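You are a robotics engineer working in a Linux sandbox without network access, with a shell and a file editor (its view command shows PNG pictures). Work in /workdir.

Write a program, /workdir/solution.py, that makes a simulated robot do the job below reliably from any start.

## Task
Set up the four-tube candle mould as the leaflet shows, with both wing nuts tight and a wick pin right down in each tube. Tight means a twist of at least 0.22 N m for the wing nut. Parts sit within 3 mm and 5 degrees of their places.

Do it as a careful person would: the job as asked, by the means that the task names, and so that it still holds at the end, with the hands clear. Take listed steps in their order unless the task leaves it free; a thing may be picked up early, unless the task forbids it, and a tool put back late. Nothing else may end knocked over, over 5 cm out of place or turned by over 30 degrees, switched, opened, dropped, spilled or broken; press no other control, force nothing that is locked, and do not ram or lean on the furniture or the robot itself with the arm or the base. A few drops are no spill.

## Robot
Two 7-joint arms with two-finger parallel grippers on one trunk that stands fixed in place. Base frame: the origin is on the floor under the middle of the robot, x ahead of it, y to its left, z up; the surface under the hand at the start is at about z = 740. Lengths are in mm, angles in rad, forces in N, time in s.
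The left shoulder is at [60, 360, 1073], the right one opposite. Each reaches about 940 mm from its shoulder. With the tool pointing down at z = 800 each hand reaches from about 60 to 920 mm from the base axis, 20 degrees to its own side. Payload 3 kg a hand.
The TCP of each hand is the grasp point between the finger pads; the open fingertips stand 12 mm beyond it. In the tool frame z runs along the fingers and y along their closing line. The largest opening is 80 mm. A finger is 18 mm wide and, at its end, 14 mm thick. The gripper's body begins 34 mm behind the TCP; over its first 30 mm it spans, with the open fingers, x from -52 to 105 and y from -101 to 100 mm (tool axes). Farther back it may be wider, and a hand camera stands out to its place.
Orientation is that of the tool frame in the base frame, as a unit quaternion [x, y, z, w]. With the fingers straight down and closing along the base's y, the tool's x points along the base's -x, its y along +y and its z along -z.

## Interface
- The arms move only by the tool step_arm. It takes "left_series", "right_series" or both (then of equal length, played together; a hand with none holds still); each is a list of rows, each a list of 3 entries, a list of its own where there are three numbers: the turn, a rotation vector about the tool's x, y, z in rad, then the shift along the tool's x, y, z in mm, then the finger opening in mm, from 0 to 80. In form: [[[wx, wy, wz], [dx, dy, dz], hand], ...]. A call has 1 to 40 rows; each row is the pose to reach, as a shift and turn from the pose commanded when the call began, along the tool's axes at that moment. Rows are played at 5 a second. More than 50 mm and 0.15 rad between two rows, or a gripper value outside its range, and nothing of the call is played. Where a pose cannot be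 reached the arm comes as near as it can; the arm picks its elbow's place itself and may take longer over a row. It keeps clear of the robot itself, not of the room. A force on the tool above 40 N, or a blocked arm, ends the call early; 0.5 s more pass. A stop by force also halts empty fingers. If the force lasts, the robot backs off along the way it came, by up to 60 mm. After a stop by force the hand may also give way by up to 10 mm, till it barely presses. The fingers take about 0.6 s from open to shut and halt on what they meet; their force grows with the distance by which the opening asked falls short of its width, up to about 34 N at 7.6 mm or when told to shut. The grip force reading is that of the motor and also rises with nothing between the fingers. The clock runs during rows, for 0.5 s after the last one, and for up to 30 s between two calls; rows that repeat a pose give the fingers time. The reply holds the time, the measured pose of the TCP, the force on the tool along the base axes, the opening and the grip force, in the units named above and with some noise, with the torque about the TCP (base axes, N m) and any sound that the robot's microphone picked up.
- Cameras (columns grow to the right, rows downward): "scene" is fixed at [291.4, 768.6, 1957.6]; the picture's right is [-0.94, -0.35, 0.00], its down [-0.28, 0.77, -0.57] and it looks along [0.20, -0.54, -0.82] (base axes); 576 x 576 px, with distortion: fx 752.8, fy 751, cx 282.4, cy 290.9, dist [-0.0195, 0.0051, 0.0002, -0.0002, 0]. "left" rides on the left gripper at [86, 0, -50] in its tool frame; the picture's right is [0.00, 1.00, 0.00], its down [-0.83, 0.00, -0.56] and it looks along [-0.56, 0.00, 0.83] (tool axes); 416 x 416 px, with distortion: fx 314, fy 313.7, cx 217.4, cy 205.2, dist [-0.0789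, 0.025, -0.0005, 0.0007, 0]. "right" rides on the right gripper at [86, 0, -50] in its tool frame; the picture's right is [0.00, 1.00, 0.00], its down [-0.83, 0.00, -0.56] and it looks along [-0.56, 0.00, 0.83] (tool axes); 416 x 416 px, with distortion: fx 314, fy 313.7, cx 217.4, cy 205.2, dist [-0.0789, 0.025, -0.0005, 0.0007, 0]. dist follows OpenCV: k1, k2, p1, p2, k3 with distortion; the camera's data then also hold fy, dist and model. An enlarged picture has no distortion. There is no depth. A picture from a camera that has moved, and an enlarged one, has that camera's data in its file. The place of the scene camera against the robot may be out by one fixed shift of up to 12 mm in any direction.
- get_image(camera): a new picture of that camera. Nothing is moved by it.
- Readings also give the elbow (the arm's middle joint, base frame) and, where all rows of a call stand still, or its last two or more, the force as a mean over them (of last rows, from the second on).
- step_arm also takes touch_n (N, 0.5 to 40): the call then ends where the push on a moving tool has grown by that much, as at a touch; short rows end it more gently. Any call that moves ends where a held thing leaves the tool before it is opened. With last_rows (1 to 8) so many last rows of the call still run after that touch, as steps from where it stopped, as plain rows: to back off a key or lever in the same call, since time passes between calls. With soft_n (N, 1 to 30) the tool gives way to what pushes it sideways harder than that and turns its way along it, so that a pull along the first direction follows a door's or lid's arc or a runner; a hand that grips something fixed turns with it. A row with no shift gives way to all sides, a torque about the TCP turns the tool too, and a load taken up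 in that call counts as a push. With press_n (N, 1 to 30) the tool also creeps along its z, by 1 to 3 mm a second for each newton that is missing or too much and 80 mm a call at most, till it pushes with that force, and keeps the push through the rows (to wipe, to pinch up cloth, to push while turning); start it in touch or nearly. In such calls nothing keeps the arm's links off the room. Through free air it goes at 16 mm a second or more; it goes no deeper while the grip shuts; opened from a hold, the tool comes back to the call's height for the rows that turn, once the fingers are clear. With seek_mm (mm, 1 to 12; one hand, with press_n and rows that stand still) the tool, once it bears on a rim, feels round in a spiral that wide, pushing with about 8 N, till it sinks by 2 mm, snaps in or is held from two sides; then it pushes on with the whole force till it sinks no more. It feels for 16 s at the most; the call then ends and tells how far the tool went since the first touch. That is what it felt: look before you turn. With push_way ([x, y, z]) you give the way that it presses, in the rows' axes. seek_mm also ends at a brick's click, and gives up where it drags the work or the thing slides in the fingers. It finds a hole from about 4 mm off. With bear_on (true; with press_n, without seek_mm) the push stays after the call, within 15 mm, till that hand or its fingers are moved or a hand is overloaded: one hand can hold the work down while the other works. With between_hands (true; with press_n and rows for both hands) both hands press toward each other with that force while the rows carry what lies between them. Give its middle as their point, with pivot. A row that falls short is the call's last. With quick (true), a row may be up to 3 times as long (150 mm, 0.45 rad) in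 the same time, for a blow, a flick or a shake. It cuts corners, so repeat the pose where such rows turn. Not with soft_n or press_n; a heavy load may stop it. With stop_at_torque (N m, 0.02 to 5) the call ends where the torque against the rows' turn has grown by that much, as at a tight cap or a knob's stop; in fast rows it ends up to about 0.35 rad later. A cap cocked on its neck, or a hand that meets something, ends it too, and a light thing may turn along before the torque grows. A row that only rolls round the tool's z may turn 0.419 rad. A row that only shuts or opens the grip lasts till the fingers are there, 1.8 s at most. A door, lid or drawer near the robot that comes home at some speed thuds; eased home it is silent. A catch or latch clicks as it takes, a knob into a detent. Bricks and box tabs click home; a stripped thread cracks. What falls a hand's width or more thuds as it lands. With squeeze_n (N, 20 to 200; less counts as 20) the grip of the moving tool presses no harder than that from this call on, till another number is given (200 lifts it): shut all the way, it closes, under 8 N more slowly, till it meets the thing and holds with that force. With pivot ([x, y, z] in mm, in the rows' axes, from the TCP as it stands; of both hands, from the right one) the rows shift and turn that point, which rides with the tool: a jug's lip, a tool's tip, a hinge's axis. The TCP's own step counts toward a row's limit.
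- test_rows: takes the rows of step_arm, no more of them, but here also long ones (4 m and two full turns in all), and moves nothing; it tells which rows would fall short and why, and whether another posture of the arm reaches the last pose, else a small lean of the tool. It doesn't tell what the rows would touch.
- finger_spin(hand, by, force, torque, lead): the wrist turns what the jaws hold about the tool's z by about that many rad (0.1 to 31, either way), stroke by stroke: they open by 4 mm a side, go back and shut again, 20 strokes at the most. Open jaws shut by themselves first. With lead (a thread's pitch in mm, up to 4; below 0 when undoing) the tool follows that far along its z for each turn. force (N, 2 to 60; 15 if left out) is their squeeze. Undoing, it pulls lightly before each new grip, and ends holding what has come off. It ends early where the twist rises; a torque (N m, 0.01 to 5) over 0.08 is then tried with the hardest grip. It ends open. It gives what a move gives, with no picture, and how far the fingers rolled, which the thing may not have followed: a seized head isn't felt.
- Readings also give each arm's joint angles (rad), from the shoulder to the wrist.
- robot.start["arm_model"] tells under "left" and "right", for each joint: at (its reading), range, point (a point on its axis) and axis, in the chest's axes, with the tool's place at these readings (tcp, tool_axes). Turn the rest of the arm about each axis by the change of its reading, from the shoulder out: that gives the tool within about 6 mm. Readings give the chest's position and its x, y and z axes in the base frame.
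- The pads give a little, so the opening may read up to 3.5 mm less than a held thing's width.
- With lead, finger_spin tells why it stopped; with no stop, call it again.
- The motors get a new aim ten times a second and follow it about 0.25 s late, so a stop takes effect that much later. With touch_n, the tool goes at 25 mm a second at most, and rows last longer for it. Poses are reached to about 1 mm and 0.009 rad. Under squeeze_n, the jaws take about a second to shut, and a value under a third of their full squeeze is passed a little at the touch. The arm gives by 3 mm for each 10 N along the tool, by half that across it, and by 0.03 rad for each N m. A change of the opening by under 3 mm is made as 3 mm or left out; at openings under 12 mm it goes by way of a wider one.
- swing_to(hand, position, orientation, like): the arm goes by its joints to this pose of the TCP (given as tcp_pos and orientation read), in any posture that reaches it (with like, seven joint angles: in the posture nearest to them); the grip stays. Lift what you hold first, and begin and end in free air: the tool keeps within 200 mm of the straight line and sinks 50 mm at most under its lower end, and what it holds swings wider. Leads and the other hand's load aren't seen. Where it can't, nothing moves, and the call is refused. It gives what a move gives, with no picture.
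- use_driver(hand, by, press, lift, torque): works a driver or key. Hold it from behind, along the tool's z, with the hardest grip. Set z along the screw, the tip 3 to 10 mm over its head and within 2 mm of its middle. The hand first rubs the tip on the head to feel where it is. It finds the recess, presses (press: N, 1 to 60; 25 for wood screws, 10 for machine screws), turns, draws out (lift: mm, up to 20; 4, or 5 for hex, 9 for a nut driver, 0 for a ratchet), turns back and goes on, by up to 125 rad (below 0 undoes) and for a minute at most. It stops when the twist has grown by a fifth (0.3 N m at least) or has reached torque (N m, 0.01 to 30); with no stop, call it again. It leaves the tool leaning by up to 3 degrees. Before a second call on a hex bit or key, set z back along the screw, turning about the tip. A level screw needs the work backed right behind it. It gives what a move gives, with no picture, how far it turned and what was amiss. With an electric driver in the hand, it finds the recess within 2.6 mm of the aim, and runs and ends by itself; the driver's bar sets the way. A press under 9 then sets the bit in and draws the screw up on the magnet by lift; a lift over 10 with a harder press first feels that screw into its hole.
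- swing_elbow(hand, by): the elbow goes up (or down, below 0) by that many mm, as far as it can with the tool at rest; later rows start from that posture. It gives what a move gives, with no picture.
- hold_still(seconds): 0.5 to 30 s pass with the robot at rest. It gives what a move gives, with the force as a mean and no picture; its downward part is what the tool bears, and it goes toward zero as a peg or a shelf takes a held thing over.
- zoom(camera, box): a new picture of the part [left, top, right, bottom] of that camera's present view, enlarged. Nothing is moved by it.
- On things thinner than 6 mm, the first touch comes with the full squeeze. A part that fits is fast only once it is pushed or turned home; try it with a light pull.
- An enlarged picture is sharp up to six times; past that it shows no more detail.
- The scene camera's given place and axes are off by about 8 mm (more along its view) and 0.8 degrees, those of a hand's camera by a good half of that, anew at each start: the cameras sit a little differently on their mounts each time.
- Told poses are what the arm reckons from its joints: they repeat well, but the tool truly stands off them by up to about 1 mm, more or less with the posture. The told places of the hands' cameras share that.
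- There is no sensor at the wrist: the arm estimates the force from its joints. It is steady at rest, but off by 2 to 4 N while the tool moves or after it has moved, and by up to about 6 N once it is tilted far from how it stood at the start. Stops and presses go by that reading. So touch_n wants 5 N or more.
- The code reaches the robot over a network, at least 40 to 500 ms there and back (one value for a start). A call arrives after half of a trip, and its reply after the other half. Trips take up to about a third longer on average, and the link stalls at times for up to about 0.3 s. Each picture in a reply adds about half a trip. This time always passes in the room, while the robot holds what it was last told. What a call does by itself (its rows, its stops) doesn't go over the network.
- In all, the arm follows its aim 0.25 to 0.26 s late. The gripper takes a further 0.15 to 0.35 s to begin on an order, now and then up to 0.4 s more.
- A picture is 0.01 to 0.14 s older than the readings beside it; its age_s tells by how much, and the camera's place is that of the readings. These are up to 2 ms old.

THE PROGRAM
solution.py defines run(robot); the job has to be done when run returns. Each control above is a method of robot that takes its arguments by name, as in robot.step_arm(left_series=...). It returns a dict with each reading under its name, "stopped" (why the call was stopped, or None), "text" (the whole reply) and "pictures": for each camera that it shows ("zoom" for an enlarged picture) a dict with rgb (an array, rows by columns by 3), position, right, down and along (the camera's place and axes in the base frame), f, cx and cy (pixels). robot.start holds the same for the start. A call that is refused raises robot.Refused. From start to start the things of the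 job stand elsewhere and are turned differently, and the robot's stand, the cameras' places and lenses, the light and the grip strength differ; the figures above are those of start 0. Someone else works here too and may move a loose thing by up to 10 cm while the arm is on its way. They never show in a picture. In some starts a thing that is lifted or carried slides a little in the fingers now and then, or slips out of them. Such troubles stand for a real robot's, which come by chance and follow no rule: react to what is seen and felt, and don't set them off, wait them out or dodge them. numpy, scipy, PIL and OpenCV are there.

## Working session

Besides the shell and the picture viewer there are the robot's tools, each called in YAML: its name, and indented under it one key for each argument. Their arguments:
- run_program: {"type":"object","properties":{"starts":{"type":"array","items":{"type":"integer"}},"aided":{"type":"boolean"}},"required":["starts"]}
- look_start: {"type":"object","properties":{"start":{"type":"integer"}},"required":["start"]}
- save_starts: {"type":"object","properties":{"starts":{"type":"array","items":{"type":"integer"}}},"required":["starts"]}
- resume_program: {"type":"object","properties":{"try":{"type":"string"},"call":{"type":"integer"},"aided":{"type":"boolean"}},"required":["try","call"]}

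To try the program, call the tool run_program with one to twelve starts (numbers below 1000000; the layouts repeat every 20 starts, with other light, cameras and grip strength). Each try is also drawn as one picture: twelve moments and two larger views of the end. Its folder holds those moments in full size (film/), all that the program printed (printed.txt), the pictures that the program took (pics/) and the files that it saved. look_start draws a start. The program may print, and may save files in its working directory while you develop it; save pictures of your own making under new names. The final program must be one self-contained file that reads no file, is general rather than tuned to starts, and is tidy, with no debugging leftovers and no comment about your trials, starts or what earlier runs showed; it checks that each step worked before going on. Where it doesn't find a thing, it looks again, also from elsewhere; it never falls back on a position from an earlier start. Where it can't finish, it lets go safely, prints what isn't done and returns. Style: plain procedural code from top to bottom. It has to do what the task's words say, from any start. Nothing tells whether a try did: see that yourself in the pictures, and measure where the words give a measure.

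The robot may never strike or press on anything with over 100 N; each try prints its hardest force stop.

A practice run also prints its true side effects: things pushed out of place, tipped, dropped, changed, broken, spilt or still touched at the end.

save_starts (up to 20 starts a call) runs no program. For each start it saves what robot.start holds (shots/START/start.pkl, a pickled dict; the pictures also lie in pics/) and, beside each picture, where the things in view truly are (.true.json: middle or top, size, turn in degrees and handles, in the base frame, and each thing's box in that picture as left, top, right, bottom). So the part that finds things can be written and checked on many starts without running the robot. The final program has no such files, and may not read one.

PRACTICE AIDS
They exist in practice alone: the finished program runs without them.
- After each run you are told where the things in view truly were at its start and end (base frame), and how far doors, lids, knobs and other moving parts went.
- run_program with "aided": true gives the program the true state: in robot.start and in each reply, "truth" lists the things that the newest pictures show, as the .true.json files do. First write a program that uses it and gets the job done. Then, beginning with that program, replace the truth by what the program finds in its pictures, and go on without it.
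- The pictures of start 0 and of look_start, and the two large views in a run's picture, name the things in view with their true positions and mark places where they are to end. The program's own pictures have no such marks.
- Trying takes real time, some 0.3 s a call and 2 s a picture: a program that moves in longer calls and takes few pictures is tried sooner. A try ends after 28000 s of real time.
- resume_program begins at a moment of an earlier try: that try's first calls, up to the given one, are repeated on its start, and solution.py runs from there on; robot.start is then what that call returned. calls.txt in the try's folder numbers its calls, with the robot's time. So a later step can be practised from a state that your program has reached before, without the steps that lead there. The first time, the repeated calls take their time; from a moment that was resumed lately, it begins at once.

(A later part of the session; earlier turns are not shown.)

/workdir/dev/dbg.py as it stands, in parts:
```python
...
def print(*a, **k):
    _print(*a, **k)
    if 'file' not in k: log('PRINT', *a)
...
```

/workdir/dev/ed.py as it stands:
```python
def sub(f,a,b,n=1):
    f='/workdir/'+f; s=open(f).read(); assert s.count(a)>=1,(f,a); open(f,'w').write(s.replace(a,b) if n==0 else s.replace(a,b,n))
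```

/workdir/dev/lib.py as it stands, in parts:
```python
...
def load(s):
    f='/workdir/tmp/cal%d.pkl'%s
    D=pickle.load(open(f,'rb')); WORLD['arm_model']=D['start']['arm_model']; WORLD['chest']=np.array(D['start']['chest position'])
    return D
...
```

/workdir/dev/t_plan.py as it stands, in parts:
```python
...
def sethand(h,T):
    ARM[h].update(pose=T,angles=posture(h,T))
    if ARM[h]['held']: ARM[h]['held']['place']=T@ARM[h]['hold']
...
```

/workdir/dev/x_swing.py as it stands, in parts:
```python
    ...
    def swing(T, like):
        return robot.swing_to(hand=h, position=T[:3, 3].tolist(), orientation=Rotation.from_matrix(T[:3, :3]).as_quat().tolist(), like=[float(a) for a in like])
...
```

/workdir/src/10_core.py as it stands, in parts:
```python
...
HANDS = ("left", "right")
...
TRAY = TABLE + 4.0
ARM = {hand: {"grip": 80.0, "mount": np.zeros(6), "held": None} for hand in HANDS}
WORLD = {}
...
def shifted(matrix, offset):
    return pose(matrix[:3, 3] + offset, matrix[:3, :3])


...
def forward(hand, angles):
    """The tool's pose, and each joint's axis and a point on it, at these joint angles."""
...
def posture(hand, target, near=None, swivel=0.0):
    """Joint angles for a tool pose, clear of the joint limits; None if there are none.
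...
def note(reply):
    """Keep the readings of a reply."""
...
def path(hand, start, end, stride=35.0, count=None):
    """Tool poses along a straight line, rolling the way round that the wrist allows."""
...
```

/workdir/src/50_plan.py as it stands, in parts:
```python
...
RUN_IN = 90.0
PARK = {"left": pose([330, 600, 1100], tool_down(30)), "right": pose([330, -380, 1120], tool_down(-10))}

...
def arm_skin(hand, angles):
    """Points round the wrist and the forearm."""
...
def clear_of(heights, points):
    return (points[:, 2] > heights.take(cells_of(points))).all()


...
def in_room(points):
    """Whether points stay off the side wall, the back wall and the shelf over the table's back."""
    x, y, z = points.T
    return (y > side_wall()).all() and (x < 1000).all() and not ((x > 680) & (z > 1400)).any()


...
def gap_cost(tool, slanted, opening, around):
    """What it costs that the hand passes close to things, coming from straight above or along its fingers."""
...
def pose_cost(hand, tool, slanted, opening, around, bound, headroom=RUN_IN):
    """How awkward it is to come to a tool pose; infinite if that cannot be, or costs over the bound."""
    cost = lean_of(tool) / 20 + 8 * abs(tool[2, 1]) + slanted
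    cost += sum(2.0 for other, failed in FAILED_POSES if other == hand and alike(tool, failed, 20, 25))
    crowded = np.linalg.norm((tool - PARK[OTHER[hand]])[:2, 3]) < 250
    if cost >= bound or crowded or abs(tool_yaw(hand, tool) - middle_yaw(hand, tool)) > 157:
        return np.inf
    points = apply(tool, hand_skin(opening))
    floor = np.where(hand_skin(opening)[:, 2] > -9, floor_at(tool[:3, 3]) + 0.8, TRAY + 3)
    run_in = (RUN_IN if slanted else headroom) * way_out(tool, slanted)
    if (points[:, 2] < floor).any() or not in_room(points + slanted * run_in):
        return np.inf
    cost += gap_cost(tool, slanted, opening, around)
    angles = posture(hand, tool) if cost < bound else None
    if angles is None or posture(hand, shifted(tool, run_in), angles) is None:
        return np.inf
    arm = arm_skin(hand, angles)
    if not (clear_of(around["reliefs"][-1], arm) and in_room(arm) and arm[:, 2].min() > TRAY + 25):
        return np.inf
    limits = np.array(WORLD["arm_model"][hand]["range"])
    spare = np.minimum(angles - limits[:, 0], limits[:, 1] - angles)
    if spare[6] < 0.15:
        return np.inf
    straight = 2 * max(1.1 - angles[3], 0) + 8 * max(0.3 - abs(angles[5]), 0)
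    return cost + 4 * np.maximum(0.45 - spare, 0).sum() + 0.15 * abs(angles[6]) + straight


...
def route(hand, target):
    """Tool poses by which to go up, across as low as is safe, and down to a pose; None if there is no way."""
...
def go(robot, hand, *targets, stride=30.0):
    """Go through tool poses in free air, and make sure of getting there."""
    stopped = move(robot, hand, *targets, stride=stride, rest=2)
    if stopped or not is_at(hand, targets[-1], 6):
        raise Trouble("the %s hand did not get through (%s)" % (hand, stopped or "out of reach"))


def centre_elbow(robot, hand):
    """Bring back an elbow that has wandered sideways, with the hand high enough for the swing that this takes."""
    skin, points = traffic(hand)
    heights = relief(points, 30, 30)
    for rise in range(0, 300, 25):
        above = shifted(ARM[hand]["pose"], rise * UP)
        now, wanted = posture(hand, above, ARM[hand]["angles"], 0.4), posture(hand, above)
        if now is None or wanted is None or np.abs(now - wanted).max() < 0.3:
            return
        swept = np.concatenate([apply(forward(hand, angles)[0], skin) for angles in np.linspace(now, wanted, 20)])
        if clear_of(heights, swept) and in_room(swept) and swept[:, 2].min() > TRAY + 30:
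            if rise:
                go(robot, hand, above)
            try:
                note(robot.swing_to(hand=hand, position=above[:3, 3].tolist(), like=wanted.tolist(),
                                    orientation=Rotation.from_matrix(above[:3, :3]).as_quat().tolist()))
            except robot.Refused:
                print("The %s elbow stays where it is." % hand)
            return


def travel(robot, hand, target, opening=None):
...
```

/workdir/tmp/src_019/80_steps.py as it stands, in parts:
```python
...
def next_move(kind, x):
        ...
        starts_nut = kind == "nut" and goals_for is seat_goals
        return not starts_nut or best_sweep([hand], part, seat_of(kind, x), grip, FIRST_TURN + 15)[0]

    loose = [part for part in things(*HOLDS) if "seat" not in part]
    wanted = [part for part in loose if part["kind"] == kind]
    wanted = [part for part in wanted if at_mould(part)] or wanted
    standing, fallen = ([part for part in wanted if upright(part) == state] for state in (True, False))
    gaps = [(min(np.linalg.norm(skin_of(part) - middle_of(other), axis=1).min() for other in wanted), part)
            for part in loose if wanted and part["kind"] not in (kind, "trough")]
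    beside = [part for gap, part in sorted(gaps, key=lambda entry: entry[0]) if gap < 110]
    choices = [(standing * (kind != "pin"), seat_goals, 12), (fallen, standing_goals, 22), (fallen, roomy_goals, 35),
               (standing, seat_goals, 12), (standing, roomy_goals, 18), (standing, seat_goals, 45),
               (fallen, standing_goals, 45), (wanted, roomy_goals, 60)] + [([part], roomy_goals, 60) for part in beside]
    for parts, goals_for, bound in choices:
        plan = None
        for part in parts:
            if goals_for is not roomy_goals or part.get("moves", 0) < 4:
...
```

View /workdir/tmp/a.png

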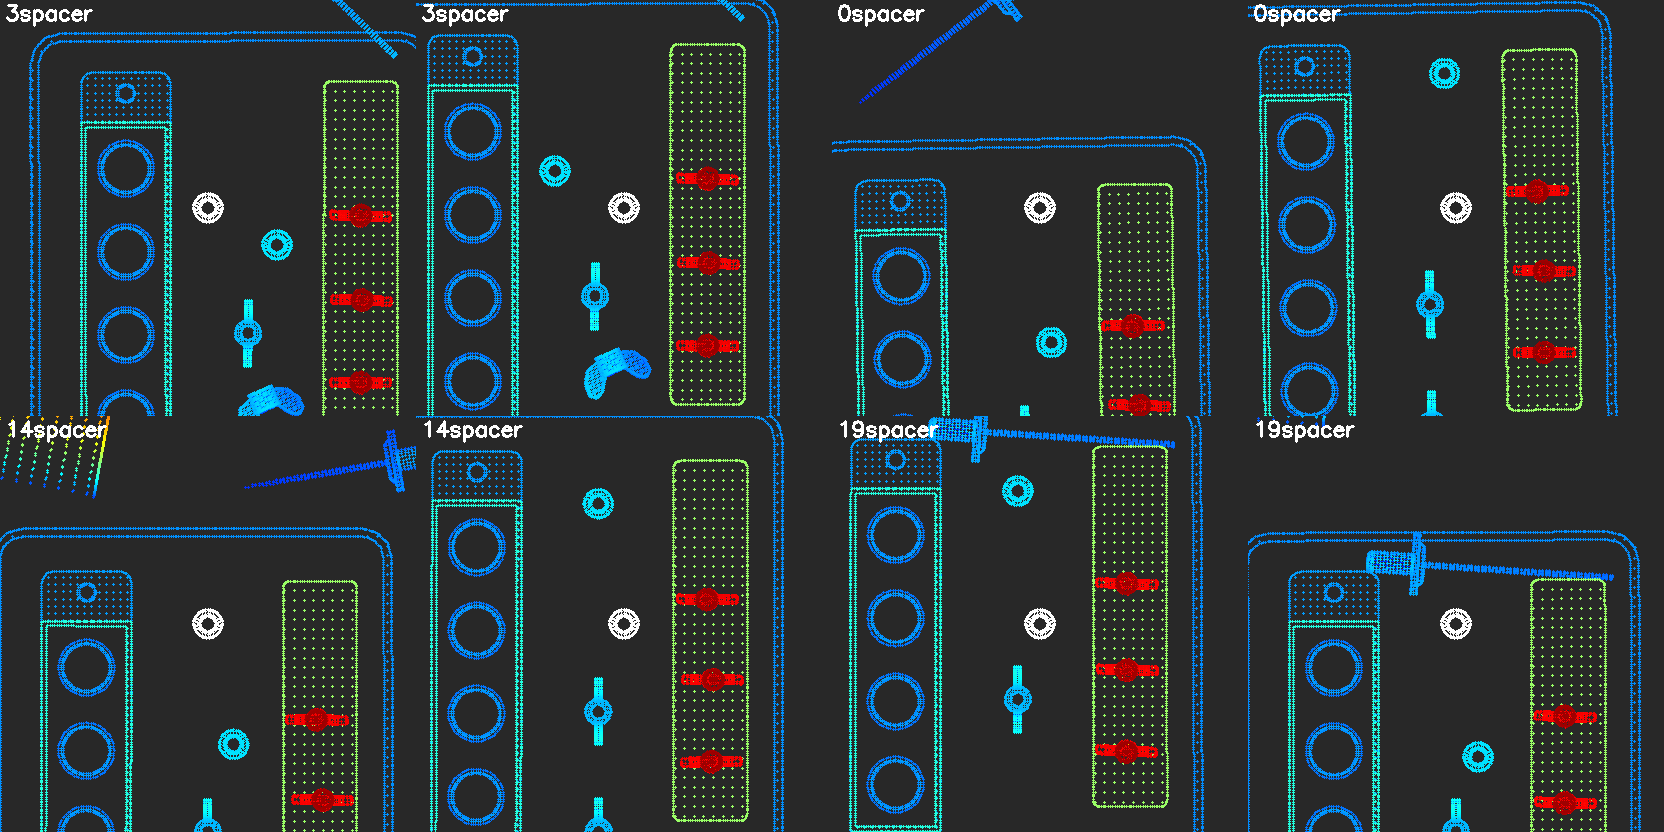

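```bash
cd /workdir; grep -h "TAKE spacer" runs/01[79]_start*/log.txt | cut -c1-200; grep -H "posture" runs/019_start*/log.txt | cut -c1-220 | head -50
```

```text
[149 371] TAKE spacer right cost 2.8 lean 6 yaw 15  open 32 [ 627.08 -222.4   760.46] to seat
[163 416] TAKE spacer right cost 6.3 lean 21 yaw 240  open 32 [ 578.95 -217.91  761.14] to seat
[154 358] TAKE spacer right cost 4.9 lean 6 yaw 225  open 32 [ 608.49 -281.75  760.46] to seat
[170 407] TAKE spacer right cost 5.7 lean 6 yaw -90 slanted open 32 [ 552.78 -281.63  760.46] to seat
[156 371] TAKE spacer right cost 5.6 lean 12 yaw 210  open 32 [ 628.55 -233.38  759.73] to seat
[171 418] TAKE spacer right cost 5.6 lean 6 yaw -90 slanted open 32 [ 552.67 -228.9   760.15] to seat
[152 368] TAKE spacer right cost 2.7 lean 0 yaw -75  open 32 [ 555.65 -308.11  760.5 ] to seat
[168 413] TAKE spacer right cost 8.9 lean 21 yaw -75 slanted open 32 [ 532.82 -351.7   761.14] to seat
[149 347] TAKE spacer right cost 3.3 lean 0 yaw -120  open 32 [ 560.33 -268.15  758.  ] to seat
[165 396] TAKE spacer right cost 7.3 lean 6 yaw -120 slanted open 32 [ 469.26 -273.12  760.46] to seat
[162 426] TAKE spacer right cost 6.5 lean 12 yaw 105  open 32 [ 666.2  -282.19  759.21] to seat
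[176 479] TAKE spacer right cost 7.9 lean 21 yaw -90 slanted open 32 [ 597.94 -313.19  761.14] to rest [ 576.   -213.98  744.  ] tip 0
[189 543] TAKE spacer right cost 2.0 lean 0 yaw 15  open 32 [ 576.   -213.98  758.  ] to seat
[205 585] TAKE spacer left cost 2.5 lean 0 yaw -18  open 32 [482.43  36.81 891.77] to seat
[206 593] TAKE spacer left cost 3.3 lean 0 yaw -198  open 32 [482.43  36.81 891.77] to seat
[207 604] TAKE spacer right cost 4.0 lean 0 yaw 162  open 32 [482.43  36.81 891.77] to seat
[152 383] TAKE spacer right cost 2.8 lean 6 yaw 15  open 32 [ 626.94 -222.4   760.46] to seat
[166 429] TAKE spacer right cost 7.7 lean 21 yaw 45  open 32 [ 577.07 -219.55  762.04] to seat
[159 347] TAKE spacer right cost 8.2 lean 12 yaw 60 slanted open 26 [ 628.46 -255.21  761.5 ] to seat
[176 401] TAKE spacer left cost 11.6 lean 12 yaw -105 slanted open 32 [ 561.43 -243.6   759.73] to seat
[192 418] TAKE spacer right cost 5.6 lean 6 yaw 75  open 32 [ 709.33 -228.84  760.15] to seat
[210 470] TAKE spacer right cost 2.9 lean 12 yaw 105  open 32 [ 665.46 -243.82  759.06] to rest [ 682.   -157.98  744.  ] tip 0
[225 528] TAKE spacer left cost 7.4 lean 6 yaw -45  open 32 [ 681.52 -157.5   760.46] to seat
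[162 361] TAKE spacer right cost 7.4 lean 21 yaw -105  open 32 [ 483.38 -323.88  761.14] to seat
[182 423] TAKE spacer right cost 5.6 lean 12 yaw 210  open 32 [ 628.57 -233.41  759.73] to seat
[199 476] TAKE spacer right cost 5.9 lean 12 yaw -60  open 32 [ 549.29 -226.9   759.21] to seat
[167 362] TAKE spacer right cost 6.6 lean 6 yaw 15  open 26 [ 663.41 -281.51  759.89] to seat
[181 410] TAKE spacer right cost 8.8 lean 12 yaw -75 slanted open 32 [ 574.15 -296.86  769.11] to rest [ 574.01 -205.99  744.  ] tip 0
[194 468] TAKE spacer right cost 2.0 lean 0 yaw 15  open 32 [ 574.01 -205.99  758.  ] to seat
[163 386] TAKE spacer right cost 2.9 lean 6 yaw -0  open 32 [ 585.   -334.17  760.46] to seat
[181 444] TAKE spacer right cost 10.7 lean 24 yaw 15 slanted open 26 [ 489.52 -340.1   770.12] to rest [ 485.98 -262.    744.  ] tip 0
[193 497] TAKE spacer right cost 2.9 lean 6 yaw 15  open 32 [ 486.64 -261.82  760.46] to seat
[188 413] TAKE spacer right cost 4.4 lean 6 yaw 210  open 32 [ 558.2  -269.21  760.15] to seat
[190 437] TAKE spacer right cost 4.8 lean 12 yaw 120  open 32 [ 554.35 -269.87  760.36] to seat
[206 484] TAKE spacer right cost 7.5 lean 12 yaw -60 slanted open 32 [ 499.71 -277.23  759.21] to seat
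[160 393] TAKE spacer right cost 3.8 lean 6 yaw 30  open 32 [ 495.6  -255.    759.89] to seat
[175 438] TAKE spacer right cost 6.7 lean 6 yaw -0 slanted open 32 [ 539.02 -274.82  761.04] to seat
[161 400] TAKE spacer right cost 3.7 lean 6 yaw 75  open 32 [ 558.81 -283.13  760.46] to seat
[177 447] TAKE spacer right cost 7.4 lean 12 yaw 120  open 32 [ 500.11 -277.87  759.21] to seat
runs/019_start1/log.txt:[350 903]    posture left [ 474.7 -171.2  937.8] [ 0.33  0.64  0.7   1.67 -0.48  1.01  1.16] [ 0.91  0.52 -0.    1.69 -0.    0.93  0.88]
runs/019_start1/log.txt:[600 1622]    posture left [ 328.3  599.9 1099. ] [-0.02 -0.75 -0.6   2.56 -0.42  1.26  0.18] [-0.73 -0.61 -0.    2.58  0.    1.17 -0.2 ]
runs/019_start11/log.txt:[145 318]    posture left [ 332.   600.4 1100.9] [ 0.02 -0.76 -0.63  2.55 -0.44  1.27  0.19] [-0.72 -0.61 -0.    2.57  0.    1.17 -0.21]
runs/019_start11/log.txt:[199 478]    posture right [ 477.7 -233.1  800.4] [-1.44 -0.89  2.01  2.44  0.84  0.69  1.46] [ 1.35  0.51 -0.88  2.5   0.13  0.49  1.95]
runs/019_start11/log.txt:[203 485]    posture right [ 478.2 -232.8  791. ] [-1.46 -0.9   2.04  2.44  0.87  0.67  1.45] [ 1.33  0.54 -0.85  2.49  0.18  0.47  1.93]
runs/019_start11/log.txt:[204 487]    posture right [ 478.5 -232.4  890.6] [-1.22 -0.84  1.7   2.48  0.68  0.86  1.5 ] [ 1.77  0.31 -1.35  2.52 -0.05  0.7   2.03]
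runs/019_start11/log.txt:[220 525]    posture right [ 478.2 -232.6  807. ] [-1.42 -0.89  1.99  2.45  0.84  0.7   1.46] [ 1.37  0.49 -0.89  2.5   0.11  0.5   1.97]
runs/019_start11/log.txt:[221 527]    posture right [ 478.2 -232.7  882.3] [-1.23 -0.84  1.72  2.48  0.7   0.84  1.49] [ 1.71  0.32 -1.28  2.52 -0.05  0.68  2.03]
runs/019_start11/log.txt:[223 537]    posture right [ 331.  -381.  1119.9] [ 2.46  1.07 -2.69  2.7   0.39  1.47 -0.33] [-0.08 -0.95  0.    2.72  0.    1.37  0.09]
runs/019_start12/log.txt:[165 357]    posture right [ 604.1 -157.2  889. ] [-0.36  0.47  0.74  2.09 -0.46  0.74 -2.47] [ 0.36  0.35  0.    2.11  0.01  0.68 -2.78]
runs/019_start12/log.txt:[378 825]    posture right [ 562.6 -213.4  793.6] [ 1.01  0.56 -0.63  2.34  0.06  0.29  1.4 ] [ 0.4   0.45 -0.1   2.3  -0.69  0.39  1.93]
runs/019_start12/log.txt:[382 831]    posture right [ 560.3 -216.1  783.3] [ 0.99  0.58 -0.6   2.35  0.07  0.27  1.37] [ 0.4   0.47 -0.11  2.3  -0.7   0.37  1.93]
runs/019_start12/log.txt:[383 833]    posture right [ 559.7 -215.6  883.2] [ 1.2   0.32 -0.85  2.38 -0.11  0.48  1.45] [ 0.36  0.21 -0.04  2.36 -0.54  0.56  1.75]
runs/019_start12/log.txt:[522 1150]    posture left [ 329.1  598.6 1102.1] [-0.01 -0.76 -0.6   2.55 -0.42  1.28  0.18] [-0.72 -0.61  0.    2.57 -0.    1.19 -0.2 ]
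runs/019_start12/log.txt:[614 1435]    posture right [ 666.3  163.7 1061.6] [-0.18  0.99  1.11  1.54  1.26  0.52 -2.29] [ 0.43  0.65  0.17  1.53  1.85  0.99 -2.29]
runs/019_start12/log.txt:[618 1448]    posture right [667.2 164.4 947.4] [-0.14  1.18  1.04  1.48  1.25  0.54 -2.43] [ 0.38  0.85  0.23  1.48  1.86  1.   -2.44]
runs/019_start12/log.txt:[619 1450]    posture right [ 667.3  163.7 1097.7] [-0.19  0.93  1.12  1.53  1.24  0.52 -2.18] [ 0.44  0.6   0.15  1.52  1.82  0.97 -2.21]
runs/019_start15/log.txt:[164 386]    posture right [ 483.1 -323.9  795. ] [-1.81 -0.66  2.14  2.5   0.5   0.55  1.74] [ 1.15  0.51 -0.88  2.52  0.17  0.49  1.98]
runs/019_start15/log.txt:[168 392]    posture right [ 483.9 -322.9  784.3] [-1.83 -0.69  2.18  2.49  0.54  0.53  1.73] [ 1.14  0.55 -0.85  2.51  0.22  0.46  1.96]
runs/019_start15/log.txt:[169 394]    posture right [ 483.7 -323.6  884.7] [-1.45 -0.59  1.72  2.53  0.39  0.75  1.76] [ 1.61  0.35 -1.38  2.54  0.03  0.7   2.02]
runs/019_start15/log.txt:[185 432]    posture right [ 484.  -323.1  800.5] [-1.75 -0.69  2.09  2.5   0.56  0.57  1.71] [ 1.17  0.5  -0.89  2.52  0.15  0.5   2.  ]
runs/019_start15/log.txt:[186 434]    posture right [ 483.6 -323.3  900.9] [-1.39 -0.59  1.64  2.53  0.37  0.79  1.76] [ 1.73  0.33 -1.5   2.54 -0.    0.74  2.04]
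runs/019_start15/log.txt:[188 444]    posture right [ 330.3 -380.5 1120.7] [ 2.34  1.12 -2.62  2.69  0.47  1.51 -0.41] [-0.07 -0.95  0.    2.72 -0.    1.37  0.1 ]
runs/019_start18/log.txt:[207 504]    posture right [ 549.7 -227.   908.3] [ 1.06  0.17 -0.76  2.4  -0.16  0.57  1.5 ] [ 0.32  0.13 -0.02  2.39 -0.36  0.6   1.64]
runs/019_start18/log.txt:[372 816]    posture right [417.5  61.2 987.3] [ 1.54  0.04 -0.69  2.34  0.27  0.54 -0.65] [ 0.84  0.03  0.01  2.34  0.23  0.53 -0.62]
runs/019_start19/log.txt:[209 534]    posture right [ 418.5 -280.4  793.4] [-0.3   0.36  0.74  2.74  1.27 -0.28 -1.17] [ 0.19  0.24  0.02  2.9  -0.02 -0.21 -0.04]
runs/019_start19/log.txt:[213 539]    posture right [ 416.3 -279.9  783. ] [-0.37  0.42  0.79  2.75  1.16 -0.34 -1.11] [ 0.15  0.28  0.06  2.89 -0.02 -0.24 -0.06]
runs/019_start19/log.txt:[214 547]    posture right [ 456.3 -222.5  800.8] [ 1.06  0.37 -0.69  2.5   0.72  0.63 -2.87] [ 0.29  0.27  0.02  2.54  0.31  0.51 -2.59]
runs/019_start19/log.txt:[218 552]    posture right [ 456.3 -223.9  798.3] [ 1.05  0.37 -0.68  2.51  0.76  0.61 -2.9 ] [ 0.29  0.28  0.03  2.55  0.34  0.48 -2.62]
runs/019_start19/log.txt:[219 564]    posture right [ 456.5 -223.2  873.6] [ 1.16  0.09 -0.86  2.56  0.37  0.7  -2.61] [ 0.28  0.06  0.01  2.56  0.26  0.68 -2.53]
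runs/019_start2/log.txt:[335 756]    posture right [ 435.1 -329.9  801. ] [-1.75 -0.48  2.09  2.69  0.25  0.41  1.86] [ 1.3   0.41 -1.    2.7   0.06  0.4   2.  ]
runs/019_start2/log.txt:[339 764]    posture right [ 434.9 -330.1  789.8] [-1.74 -0.56  2.13  2.68  0.43  0.4   1.74] [ 1.22  0.43 -0.92  2.69  0.04  0.36  2.02]
runs/019_start2/log.txt:[342 778]    posture right [349.9  12.8 952.3] [ 2.78 -0.66 -1.71  2.14 -0.68  1.41 -2.9 ] [ 0.95  0.13 -0.01  2.19 -0.1   1.18 -3.35]
runs/019_start2/log.txt:[344 781]    posture right [351.6  11.5 932.1] [ 2.8  -0.68 -1.75  2.16 -0.71  1.36 -2.89] [ 0.95  0.16 -0.01  2.21 -0.1   1.12 -3.36]
runs/019_start2/log.txt:[350 796]    posture right [349.9  11.7 963.2] [ 1.88 -0.28 -1.05  2.66 -0.09  0.33 -0.58] [ 0.91 -0.15  0.01  2.64  0.51  0.38 -1.01]
runs/019_start2/log.txt:[351 798]    posture right [350.2  11.7 988.7] [ 1.78 -0.34 -0.95  2.64 -0.16  0.41 -0.52] [ 0.89 -0.21  0.01  2.63  0.44  0.45 -0.95]
runs/019_start2/log.txt:[478 1075]    posture right [ 426.5 -244.3  795. ] [-1.34 -0.9   1.96  2.86 -0.49 -0.35 -1.27] [ 0.49  0.22 -0.11  2.68 -1.94  0.52 -0.35]
runs/019_start2/log.txt:[482 1082]    posture right [ 429.  -246.3  786.7] [-1.39 -1.02  2.    2.86 -0.47 -0.54 -1.33] [ 0.5   0.26 -0.13  2.66 -2.15  0.49 -0.27]
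runs/019_start2/log.txt:[483 1083]    posture right [ 429.2 -246.7  812. ] [-1.33 -0.93  1.9   2.9  -0.52 -0.48 -1.37] [ 0.44  0.16 -0.1   2.7  -2.07  0.48 -0.38]
runs/019_start2/log.txt:[510 1166]    posture left [ 330.4  600.  1100.5] [ 0.02 -0.76 -0.63  2.55 -0.44  1.27  0.19] [-0.73 -0.61 -0.    2.58  0.    1.17 -0.21]
runs/019_start2/log.txt:[563 1290]    posture right [ 491.8 -422.9  935.5] [ 0.74 -0.16 -0.91  2.58 -0.16  0.69 -3.12] [-0.15 -0.1   0.    2.58  0.04  0.68 -3.26]
runs/019_start2/log.txt:[567 1298]    posture right [ 491.8 -422.9  976.2] [ 0.68 -0.27 -0.84  2.54 -0.24  0.82 -3.05] [-0.15 -0.19  0.    2.54  0.03  0.8  -3.26]
runs/019_start2/log.txt:[586 1379]    posture left [492.7  -3.6 963. ] [-0.11  0.25  0.83  2.15 -0.27  0.8   0.56] [ 0.7   0.17 -0.    2.16 -0.02  0.77  0.39]
runs/019_start2/log.txt:[588 1381]    posture left [492.8  -4.  959.3] [-0.1   0.26  0.82  2.15 -0.3   0.79  0.57] [ 0.71  0.17 -0.    2.16 -0.04  0.77  0.39]
runs/019_start2/log.txt:[718 1869]    posture right [ 448.5    1.4 1062.8] [-0.75 -0.34  1.41  2.13  0.38  1.1   0.57] [ 0.75 -0.04 -0.    2.14 -0.    1.04  0.85]
runs/019_start2/log.txt:[720 1872]    posture right [ 449.     1.3 1041.7] [-0.83 -0.31  1.5   2.15  0.37  1.06  0.57] [ 0.74 -0.01  0.    2.16  0.02  1.    0.83]
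runs/019_start2/log.txt:[724 1885]    posture right [449.6   1.3 945.1] [-1.16 -0.41  1.87  2.24  0.54  0.86  0.47] [0.75 0.13 0.   2.26 0.01 0.76 0.84]
runs/019_start2/log.txt:[727 1919]    posture right [449.6   1.5 969.5] [-1.08 -0.38  1.78  2.22  0.48  0.9   0.5 ] [0.75 0.08 0.   2.24 0.01 0.82 0.84]
runs/019_start2/log.txt:[790 2393]    posture left [ 329.3  599.6 1099.4] [ 0.04 -0.78 -0.65  2.56 -0.46  1.28  0.21] [-0.73 -0.62 -0.    2.58  0.    1.17 -0.2 ]
runs/019_start4/log.txt:[40 111]    posture left [535.5 -30.8 964.6] [-0.01  0.36  0.77  2.04 -0.61  0.76 -1.88] [ 0.73  0.26 -0.02  2.07 -0.26  0.67 -2.1 ]
```

```bash
cd /workdir; export OMP_NUM_THREADS=1 OPENBLAS_NUM_THREADS=1; cat > tmp/e.py <<'E'
import sys; sys.path.insert(0,'dev')
from ed import sub
sub('src/50_plan.py','''    cost += gap_cost(tool, slanted, opening, around)
    angles = posture(hand, tool) if cost < bound else None
    if angles is None or posture(hand, shifted(tool, run_in), angles) is None:
        return np.inf
    arm = arm_skin(hand, angles)
    if not (clear_of(around["reliefs"][-1], arm) and in_room(arm) and arm[:, 2].min() > TRAY + 25):
        return np.inf
    limits = np.array(WORLD["arm_model"][hand]["range"])
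    spare = np.minimum(angles - limits[:, 0], limits[:, 1] - angles)
    if spare[6] < 0.15:
        return np.inf
    straight = 2 * max(1.1 - angles[3], 0) + 8 * max(0.3 - abs(angles[5]), 0)
    return cost + 4 * np.maximum(0.45 - spare, 0).sum() + 0.15 * abs(angles[6]) + straight
''','''    cost += gap_cost(tool, slanted, opening, around)
    limits = np.array(WORLD["arm_model"][hand]["range"])
    for swivel, price in ((0.0, 0.0), (0.4, 3.0)):
        angles = posture(hand, tool, None, swivel) if cost + price < bound else None
        if angles is None or posture(hand, shifted(tool, run_in), angles, swivel) is None:
            continue
        arm, spare = arm_skin(hand, angles), np.minimum(angles - limits[:, 0], limits[:, 1] - angles)
        if spare[6] > 0.1 and clear_of(around["reliefs"][-1], arm) and in_room(arm) and arm[:, 2].min() > TRAY + 25:
            price += 2 * max(1.1 - angles[3], 0) + 8 * max(0.3 - abs(angles[5]), 0) + 3 * abs(angles[2] * np.sin(angles[1]))
            return cost + price + 3 * np.maximum(0.45 - spare, 0).sum() + 0.15 * abs(angles[6])
        if spare[6] > 0.1:
            break
    return np.inf
''')
sub('src/50_plan.py','''def centre_elbow(robot, hand):''','''def swing(robot, hand, tool, angles):
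    try:
        note(robot.swing_to(hand=hand, position=tool[:3, 3].tolist(), like=angles.tolist(),
                            orientation=Rotation.from_matrix(tool[:3, :3]).as_quat().tolist()))
    except robot.Refused:
        print("The %s arm keeps its posture." % hand)


def unwind_shoulder(robot, hand):
    """Turn back a shoulder that has wound round, with the upper arm upright so that the hand stays in its place."""
    tool = forward(hand, UPPER_ARM_UPRIGHT)[0]
    corners = route(hand, tool)
    if corners:
        go(robot, hand, *corners)
        for wound in (np.clip(ARM[hand]["angles"][2], -2.7, 2.7), 0.0):
            swing(robot, hand, tool, UPPER_ARM_UPRIGHT + wound * np.array([-1, 0, 1, 0, 0, 0, 0]))


def centre_elbow(robot, hand):''')
sub('src/50_plan.py','''            try:
                note(robot.swing_to(hand=hand, position=above[:3, 3].tolist(), like=wanted.tolist(),
                                    orientation=Rotation.from_matrix(above[:3, :3]).as_quat().tolist()))
            except robot.Refused:
                print("The %s elbow stays where it is." % hand)
            return
''','''            swing(robot, hand, above, wanted)
            return
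''')
sub('src/50_plan.py','''    centre_elbow(robot, hand)
    corners''','''    if abs(ARM[hand]["angles"][2]) > 1.2:
        unwind_shoulder(robot, hand)
    centre_elbow(robot, hand)
    corners''')
sub('src/50_plan.py','''PARK = {''','''UPPER_ARM_UPRIGHT = np.array([0.0, 0.0, 0.0, 2.05, 0.0, 1.09, 0.0])
PARK = {''')
sub('src/80_steps.py','''if wanted and part["kind"] not in (kind, "trough")]''','''if wanted and part["kind"] not in (kind, "trough") and not part.get("moves")]''')
E
python3 tmp/e.py; python3 - <<'E'
import sys; sys.path.insert(0,'dev')
from lib import *
load(3)
for h in HANDS:
    for w in (0,1.5,-2.7): print(forward(h,UPPER_ARM_UPRIGHT+w*np.array([-1,0,1,0,0,0,0]))[0][:3].ravel())
E
grep -n "CHECKPOINT" runs/019_start11/log.txt | tail -4;  grep -n "CHECKPOINT" runs/019_start15/log.txt | tail -4; time timeout 500 python3 dev/t_plan.py "[3,0,14,19]" spacer
```

```text
[  -1.      0.      0.    609.6     0.      1.     -0.    360.02   -0.     -0.     -1.   1078.31]
[  -1.      0.      0.    609.59    0.      1.     -0.    360.08   -0.     -0.     -1.   1078.32]
[  -1.      0.      0.    609.53    0.      1.     -0.    360.06   -0.     -0.     -1.   1078.36]
[  -1.     -0.      0.    609.61   -0.      1.     -0.   -359.89   -0.     -0.     -1.   1078.3 ]
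[  -1.     -0.      0.    609.58   -0.      1.      0.   -359.84   -0.      0.     -1.   1078.28]
[  -1.     -0.      0.    609.65   -0.      1.      0.   -359.82   -0.      0.     -1.   1078.3 ]
125:[159 347] CHECKPOINT spacer -125
138:[176 401] CHECKPOINT spacer 125
153:[196 463] CHECKPOINT nut -125
196:[223 537] CHECKPOINT end
101:[132 298] CHECKPOINT tube 26
114:[147 326] CHECKPOINT trough 0
125:[162 361] CHECKPOINT spacer -125
168:[188 444] CHECKPOINT end
0 80s ~spR8.2/12sP18
19 88s ~spR9.2/12sP18multiprocessing.pool.RemoteTraceback: 
"""
Traceback (most recent call last):
  File "/workdir/dev/t_plan.py", line 48, in one
    o.append('~'+do(P,32+122*tube)); g=P['goal']; th['place']=g
                 ~~^^^^^^^^^^^^^^^
  File "/workdir/dev/t_plan.py", line 21, in do
    if route(h,shifted(T1,up*UP)) is None: txt+='(R1)'; pickle.dump(dict(ARM=ARM,WORLD=WORLD,THINGS=THINGS,hand=h,target=shifted(T1,up*UP)),open('tmp/noroute%d.pkl'%S[0],'wb'))
       ~~~~~^^^^^^^^^^^^^^^^^^^^^
  File "/workdir/src/50_plan.py", line 168, in route
    if way_is_free(hand, poses, heights, skin):
       ~~~~~~~~~~~^^^^^^^^^^^^^^^^^^^^^^^^^^^^
  File "/workdir/src/50_plan.py", line 139, in way_is_free
    leeway = [0, max(side_wall() + 10 - arm_skin(hand, angles)[:, 1].min(), 0), 0]
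                                        ~~~~~~~~^^^^^^^^^^^^^^
  File "/workdir/src/50_plan.py", line 32, in arm_skin
    _, axes, joints = forward(hand, angles)
                      ~~~~~~~^^^^^^^^^^^^^^
  File "/workdir/src/10_core.py", line 87, in forward
    turns = Rotation.from_rotvec(unit(np.array(model["axis"])) * (angles - model["at"])[:, None]).as_matrix()
                                                                  ~~~~~~~^~~~~~~~~~~~~
TypeError: unsupported operand type(s) for -: 'NoneType' and 'list'
"""

The above exception was the direct cause of the following exception:

Traceback (most recent call last):
  File "/workdir/dev/t_plan.py", line 53, in <module>
    with Pool(2) as p: p.map(one,eval(sys.argv[1]),1)
                       ~~~~~^^^^^^^^^^^^^^^^^^^^^^^^^
TypeError: unsupported operand type(s) for -: 'NoneType' and 'list'

real	2m48.213s
user	5m2.798s
sys	0m0.273s
```

```bash
cd /workdir; sed -i 's/ARM\[h\].update(pose=T,angles=posture(h,T))/q=posture(h,T); ARM[h].update(pose=T,angles=q if q is not None else posture(h,T,None,0.4))/' dev/t_plan.py; export OMP_NUM_THREADS=1 OPENBLAS_NUM_THREADS=1; (timeout 2400 python3 dev/t_plan.py "[3,14,0,19]" > tmp/plan_b.txt 2>&1 &) ; cat src/30_parts.py src/40_sight.py
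```

```text
# ---------------------------------------------------------------- the shapes of the things

def lathe(profile, colour, x=0.0):
    """A turned piece: a polygon of (radius, height) round an upright axis. Colour None cuts it out."""
    return {"outline": np.array(profile, float), "colour": colour, "place": pose([x, 0, 0]), "span": None}


def rod(radius, low, high, colour, x=0.0):
    return lathe([(0, low), (radius, low), (radius, high), (0, high)], colour, x)


def plate(xs, ys, span, colour, corner=0.0):
    """A level rectangle with rounded corners, between two heights."""
    outline = []
    for k, (i, j) in enumerate(((1, 1), (0, 1), (0, 0), (1, 0))):
        angles = np.radians(90 * k + np.linspace(0, 90, 4 if corner else 1))
        centre = np.array([xs[i] + corner * (1 - 2 * i), ys[j] + corner * (1 - 2 * j)])
        outline += list(centre + corner * np.c_[np.cos(angles), np.sin(angles)])
    return {"outline": np.array(outline), "colour": colour, "place": np.eye(4), "span": span}


def fin(outline, thickness, colour):
    """An upright polygon of (x, height)."""
    return {"outline": np.array(outline, float), "colour": colour, "place": pose([0, 0, 0], turn([1, 0, 0], 90)),
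            "span": (-thickness / 2, thickness / 2)}


def within(outline, u, v):
    odd = np.zeros(np.shape(u), bool)
    for (u0, v0), (u1, v1) in zip(outline, np.roll(outline, -1, 0)):
        if v0 != v1:
            odd ^= ((v0 > v) != (v1 > v)) & (u < u0 + (v - v0) * (u1 - u0) / (v1 - v0))
    return odd


def solid_at(pieces, points):
    solid = np.zeros(points.shape[:-1], bool)
    for piece in pieces:
        x, y, z = np.moveaxis(apply(np.linalg.inv(piece["place"]), points), -1, 0)
        if piece["span"] is None:
            inside = within(piece["outline"], np.hypot(x, y), z)
        else:
            inside = within(piece["outline"], x, y) & (z > piece["span"][0]) & (z < piece["span"][1])
        solid = solid | inside if piece["colour"] else solid & ~inside
    return solid


def along_outline(outline, spacing):
    """Points along a polygon, and its direction at each."""
    points, ways = [], []
    for start, end in zip(outline, np.roll(outline, -1, 0)):
        count = int(np.ceil(np.linalg.norm(end - start) / spacing))
        points += [start + (end - start) * (k + 0.5) / count for k in range(count)]
        ways += [unit(end - start)] * count
    return np.array(points), np.array(ways)


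def ring(radius, height, spacing):
    count = max(int(2 * np.pi * radius / spacing), 10)
    angles = 2 * np.pi * np.arange(count) / count
    return (np.c_[radius * np.cos(angles), radius * np.sin(angles), np.full(count, height)],
            np.c_[-np.sin(angles), np.cos(angles), np.zeros(count)])


def piece_edges(piece, spacing, eye=None):
    """Points on a piece's edges with their directions; with an eye, also on its round sides' outlines."""
    outline, place = piece["outline"], piece["place"]
    if piece["span"] is None:
        curves = [ring(radius, height, spacing) for radius, height in outline if radius > 0]
        for (radius, low), (other, high) in zip(outline, np.roll(outline, -1, 0)):
            if eye is not None and piece["colour"] and radius == other > 0 and high > low:
                gaze = eye[:2] - place[:2, 3]
                heights = np.arange(low + spacing / 2, high, spacing)
                for side in (-1, 1):
                    angle = np.radians(heading(gaze)) + side * np.arccos(min(radius / (np.hypot(*gaze) + 1e-6), 1))
                    line = heights[:, None] * UP + radius * np.array([np.cos(angle), np.sin(angle), 0])
                    curves.append((line, 0 * line + UP))
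    else:
        points, ways = along_outline(outline, spacing)
        curves = [(np.c_[points, np.full(len(points), level)], np.c_[ways, np.zeros(len(ways))])
                  for level in piece["span"]]
    points, ways = (np.concatenate(column) for column in zip(*curves))
    return apply(place, points), ways @ place[:3, :3].T


def piece_skin(piece, spacing):
    """Points spread over a piece's surface."""
    rim, _ = along_outline(piece["outline"], spacing)
    if piece["span"] is None:
        points = [ring(radius, height, spacing)[0] for radius, height in rim if radius > 0]
    else:
        low, high = piece["span"]
        grid = np.stack(np.meshgrid(*(np.arange(a + spacing / 2, b, spacing) for a, b in zip(rim.min(0), rim.max(0)))), -1)
        face = grid[within(piece["outline"], grid[..., 0], grid[..., 1])]
        points = [np.c_[face, np.full(len(face), level)] for level in (low, high)]
        points += [np.c_[rim, np.full(len(rim), level)] for level in np.linspace(low, high, int((high - low) / spacing) + 2)]
    return apply(piece["place"], np.concatenate(points))


def shape(pieces, spacing):
    """A thing's pieces, with points on its surface, the colour at each, and a box round it."""
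    cuts = [dict(piece, colour="any") for piece in pieces if not piece["colour"]]
    skins = [(piece_skin(piece, 1.5 * spacing), piece["colour"]) for piece in pieces if piece["colour"]]
    skin = np.concatenate([points for points, _ in skins])
    colours = np.concatenate([[colour] * len(points) for points, colour in skins])
    kept = ~solid_at(cuts, skin - 0.01 * UP) & ~solid_at(cuts, skin + 0.01 * UP)
    edges = np.concatenate([piece_edges(piece, 1.5)[0] for piece in pieces])
    return {"pieces": pieces, "spacing": spacing, "skin": skin[kept], "colours": colours[kept], "edges": edges,
            "box": np.array([edges.min(0), edges.max(0)])}


SLOTS = (-78.0, -26.0, 26.0, 78.0)
STUDS = (-125.0, 125.0)
WING = np.array([(7.5, 2), (16, 5), (20.6, 12.7), (20.6, 20.4), (17, 23), (12.6, 20.6), (6.5, 12)])

SHAPES = {
    "frame": shape(
        [plate((-140, 140), (-42.5, 42.5), (0, 14), "green", 7)]
        + [lathe([(0, 6), (20.5, 6), (20.5, 12), (21.9, 14), (0, 14)], None, x) for x in SLOTS]
        + [lathe([(0, 14), (7, 14), (7, 128), (4, 128), (4, 161.8), (2.9, 162.8), (0, 162.8)], "any", x) for x in STUDS],
        3.0),
    "former": shape(
        [lathe([(1.9, 0), (20, 0), (20, 18), (14.65, 18), (14.65, 27), (12.85, 30), (11.8, 30), (1.9, 18)], "red")], 1.8),
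    "tube": shape([lathe([(14.95, 0), (17, 0), (17, 110), (14.95, 110)], "steel")], 2.0),
    "trough": shape(
        [plate((-138, 138), (-28, 28), (0, 9.2), "grey", 7), plate((-107, 107), (-28, 28), (9.2, 24.6), "grey"),
         plate((-104, 104), (-25, 25), (9.2, 24.6), None)]
        + [lathe([(0, 0), (17.4, 0), (17.4, 6), (14.4, 6), (14.4, 8), (15.4, 9.2), (0, 9.2)], None, x) for x in SLOTS]
        + [lathe([(0, 0), (4.8, 0), (4.8, 8), (5.8, 9.2), (0, 9.2)], None, x) for x in STUDS], 3.0),
    "spacer": shape([lathe([(5.6, 0), (9, 0), (9, 17), (5.6, 17), (4.5, 15.9), (4.5, 1.1)], "white")], 1.2),
    "nut": shape([lathe([(4.3, 0), (8, 0), (8, 12), (4.3, 12)], "brass"),
                  fin(WING, 3.8, "brass"), fin(WING * [-1, 1], 3.8, "brass")], 1.2),
    "pin": shape([lathe([(0, 3.4), (6.5, 3.4), (6.5, 29), (5, 31.5), (0, 31.5)], "dark"), rod(1.5, -121.5, -3.5, "any"),
                  plate((-18.8, 18.8), (-2.5, 2.5), (0, 3.4), "brass"),
                  fin([(-11, -3.5), (11, -3.5), (14, 0), (-14, 0)], 5, "brass")], 1.5),
    "block": shape([plate((-112.5, 112.5), (-23, 23), (0, 44), "wood", 4)], 4.0),
    "left tray": shape([plate((-150, 150), (-125, 125), (0, 12), "teal", 19),
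                        plate((-145, 145), (-120, 120), (4, 12), None, 14)], 4.0),
    "right tray": shape([plate((-160, 160), (-125, 125), (0, 12), "teal", 19),
                         plate((-155, 155), (-120, 120), (4, 12), None, 14)], 4.0),
    "leaflet": shape([dict(plate((0, 305), (-210, 210), (-1, 0), "white"), place=pose([0, 0, 4], turn([0, 1, 0], -60)))],
                     6.0),
}


# ---------------------------------------------------------------- seeing things

# Each colour's span of log(red / green), of log(blue / green) and of log(brightness / the picture's usual one).
COLOURS = {"red": ((0.45, 9), (-0.25, 9), (-9, 9)), "green": ((-0.36, -0.03), (-0.13, 0.11), (-9, 0.4)),
           "brass": ((0.0, 0.5), (-9, -0.36), (-9, 9)), "wood": ((0.04, 0.3), (-0.42, -0.12), (0.2, 9)),
           "dark": ((-0.2, 0.14), (0.0, 0.28), (-9, 0.0)), "white": ((-0.16, 0.12), (-0.1, 0.17), (0.3, 9)),
           "grey": ((-0.17, 0.11), (-0.05, 0.22), (-0.3, 9)), "teal": ((-9, -0.38), (-0.1, 9), (-9, 9)),
           "steel": ((-0.6, 0.2), (-0.08, 0.3), (-9, 9))}


def things(*kinds):
    return [thing for thing in THINGS if thing["kind"] in kinds]


def middle_of(thing):
    return apply(thing["place"], SHAPES[thing["kind"]]["box"].mean(0))


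def skin_of(thing):
    return apply(thing["place"], SHAPES[thing["kind"]]["skin"])


def carry_parts(thing):
    """The parts that sit in a thing, if it is the frame, moved along to where that is."""
    parts = [part for part in THINGS if "seat" in part and thing["kind"] == "frame"]
    for part in parts:
        part["place"] = thing["place"] @ part["seat"]
    return parts


def unhidden(points, eye, screens):
    """Which points an eye sees past the given things."""
    steps = np.r_[0.7:30:1.0, 30:220:2.5]
    ways, seen = unit(eye - points), np.ones(len(points), bool)
    for screen in screens:
        low, high = SHAPES[screen["kind"]]["box"]
        near = np.linalg.norm(np.cross(middle_of(screen) - points, ways), axis=1) < np.linalg.norm(high - low) / 2
        samples = apply(np.linalg.inv(screen["place"]), points[near, None] + ways[near, None] * steps[:, None])
        solid = ((samples > low) & (samples < high)).all(-1)
        solid[solid] = solid_at(SHAPES[screen["kind"]]["pieces"], samples[solid])
        seen[near] &= ~solid.any(1)
    return seen


def edges_of(thing, eye):
    """Points on a thing's edges and outline as an eye would have them, and the directions there."""
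    form, place = SHAPES[thing["kind"]], thing["place"]
    curves = [piece_edges(piece, form["spacing"], apply(np.linalg.inv(place), eye)) for piece in form["pieces"]]
    points, ways = (np.concatenate(column) for column in zip(*curves))
    return apply(place, points), ways @ place[:3, :3].T


def shown(view, thing, points):
    """Which of a thing's points a view shows; a view with a focus shows only what is near that."""
    seen = in_sight(view, project(view, points))
    if "focus" in view:
        seen &= np.linalg.norm(points - view["focus"], axis=1) < view["reach"]
    screens = [thing] + [other for other in THINGS if other is not thing]
    seen[seen] = unhidden(points[seen], view["camera"][:3, 3], screens)
    return seen


def edge_map(image, blur, power):
    """Edge strength at each pixel as a vector at twice the gradient's angle; power 1 levels all strong edges."""
    smooth = cv2.GaussianBlur(image.astype(np.float32), (0, 0), blur)
    gx, gy = cv2.Scharr(smooth, cv2.CV_32F, 1, 0), cv2.Scharr(smooth, cv2.CV_32F, 0, 1)
    xx, yy, xy = (gx * gx).sum(-1), (gy * gy).sum(-1), (gx * gy).sum(-1)
    grain = 4 * np.percentile(np.append((xx + yy)[xx + yy > 0], np.float32(1)), 35)
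    return np.stack([xx - yy, 2 * xy], -1) / grain / ((xx + yy) / grain + 1)[..., None] ** power


def edge_codes(ways):
    """What edge_map gives on an edge that runs along each of these flat directions."""
    x, y = np.moveaxis(unit(ways), -1, 0)
    return np.stack([y * y - x * x, -2 * x * y], -1)


def colour_map(view, colour):
    """How surely each pixel has a colour, from 0 to 1."""
    red, green, blue = np.moveaxis(np.log(cv2.GaussianBlur(view["rgb"].astype(np.float32), (0, 0), 0.7) + 4), -1, 0)
    light = np.logaddexp(np.logaddexp(red, green), blue)
    sureness = np.ones_like(red)
    for value, (low, high), soft in zip((red - green, blue - green, light - np.median(light)), COLOURS[colour],
                                        (0.06, 0.06, 0.2)):
        sureness *= np.clip(np.minimum(value - low, high - value) / soft + 0.5, 0, 1)
    return sureness


def look_up(image, pixels):
    """An image's values at rows of pixels."""
    return cv2.remap(image, pixels.astype(np.float32), None, cv2.INTER_LINEAR)


def outline_in(view, thing):
    """The points on a thing's edges that a view shows, with their pixels and edge codes."""
    curves = [edges_of(part, view["camera"][:3, 3]) for part in [thing] + carry_parts(thing)]
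    points, ways = (np.concatenate(column) for column in zip(*curves))
    seen = shown(view, thing, points)
    pixels = project(view, points[seen])
    return points[seen], pixels, edge_codes(project(view, points[seen] + 0.1 * ways[seen]) - pixels)


def nudge(step, pivot):
    """The motion by a shift in mm and a turn in degrees, both given in the frame of the pivot."""
    return pivot @ pose(step[:3], turn(step[3:], 1.0)) @ np.linalg.inv(pivot)


def fit(thing, views, slack, pivot=None):
    """Move a thing's place a little, till its edges lie on those in the pictures.

    slack is how far it is likely to be off along and round the pivot's axes, by default level ones at its middle.
    """
    random = np.random.default_rng(0)
    pivot = pose(skin_of(thing).mean(0)) if pivot is None else pivot
    slack, start = np.array(slack, float), thing["place"]
    mean = np.zeros(6)
    for share, runs in ((1.0, 2), (0.45, 3), (0.08, 1)):
        base, terms = mean, []
        for view in views:
            points, pixels, codes = outline_in(view, thing)
            if len(points) > 8:
                slopes = np.stack([project(view, apply(nudge(0.1 * step, pivot), points)) - pixels
                                   for step in np.eye(6)]) / 0.1
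                reach = share * np.sqrt(((slack[:, None, None] * slopes) ** 2).sum(0).mean())
                kept = slice(None, None, len(points) * len(views) // 1200 + 1)
                terms.append((edge_map(view["rgb"], np.clip(reach / 5, 0.9, 3.5), 0.85), pixels[kept], codes[kept],
                              slopes[:, kept]))
        if not terms:
            return

        def merit(trials):
            total = sum(np.einsum("tpc,pc->t", look_up(edges, pixels + np.tensordot(trials - base, slopes, 1)), codes)
                        for edges, pixels, codes, slopes in terms)
            return np.log(np.maximum(total, 1e-3)) - 0.004 * ((trials / (slack + 1e-9)) ** 2).sum(1)

        ends = [base]
        for _ in range(runs):
            mean, spread = base, np.diag(share * slack)
            for _ in range(7):
                trials = mean + random.normal(size=(250, 6)) @ spread
                best = trials[np.argsort(-merit(trials))[:20]]
                spread = np.linalg.qr((best - 0.5 * best[0] - 0.5 * best.mean(0)) / np.sqrt(20), mode="r")
                mean = 0.5 * best[0] + 0.5 * best.mean(0)
            ends.append(mean)
        mean = ends[np.argmax(merit(np.array(ends)))]
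        thing["place"] = nudge(mean, pivot) @ start


def support(thing, views):
    """How well the pictures bear out a thing's edges where it is thought to be, from 0 to 1."""
    values = [np.zeros(5)]
    for view in views:
        _, pixels, codes = outline_in(view, thing)
        if len(pixels):
            values.append((look_up(edge_map(view["rgb"], 0.9, 1.0), pixels[None])[0] * codes).sum(-1))
    return np.concatenate(values).mean()


def colour_share(thing, views):
    """How much of a thing's visible surface has its colour in the pictures."""
    colours, shares = SHAPES[thing["kind"]]["colours"], []
    for colour in set(colours) - {"any"}:
        skin = skin_of(thing)[colours == colour]
        skin, values = skin[::len(skin) // 200 + 1], [np.zeros(1)]
        for view in views:
            pixels = project(view, skin[shown(view, thing, skin)])
            if len(pixels):
                values.append(look_up(colour_map(view, colour), pixels[None])[0])
        shares.append(np.concatenate(values).mean())
    return np.mean(shares)
```

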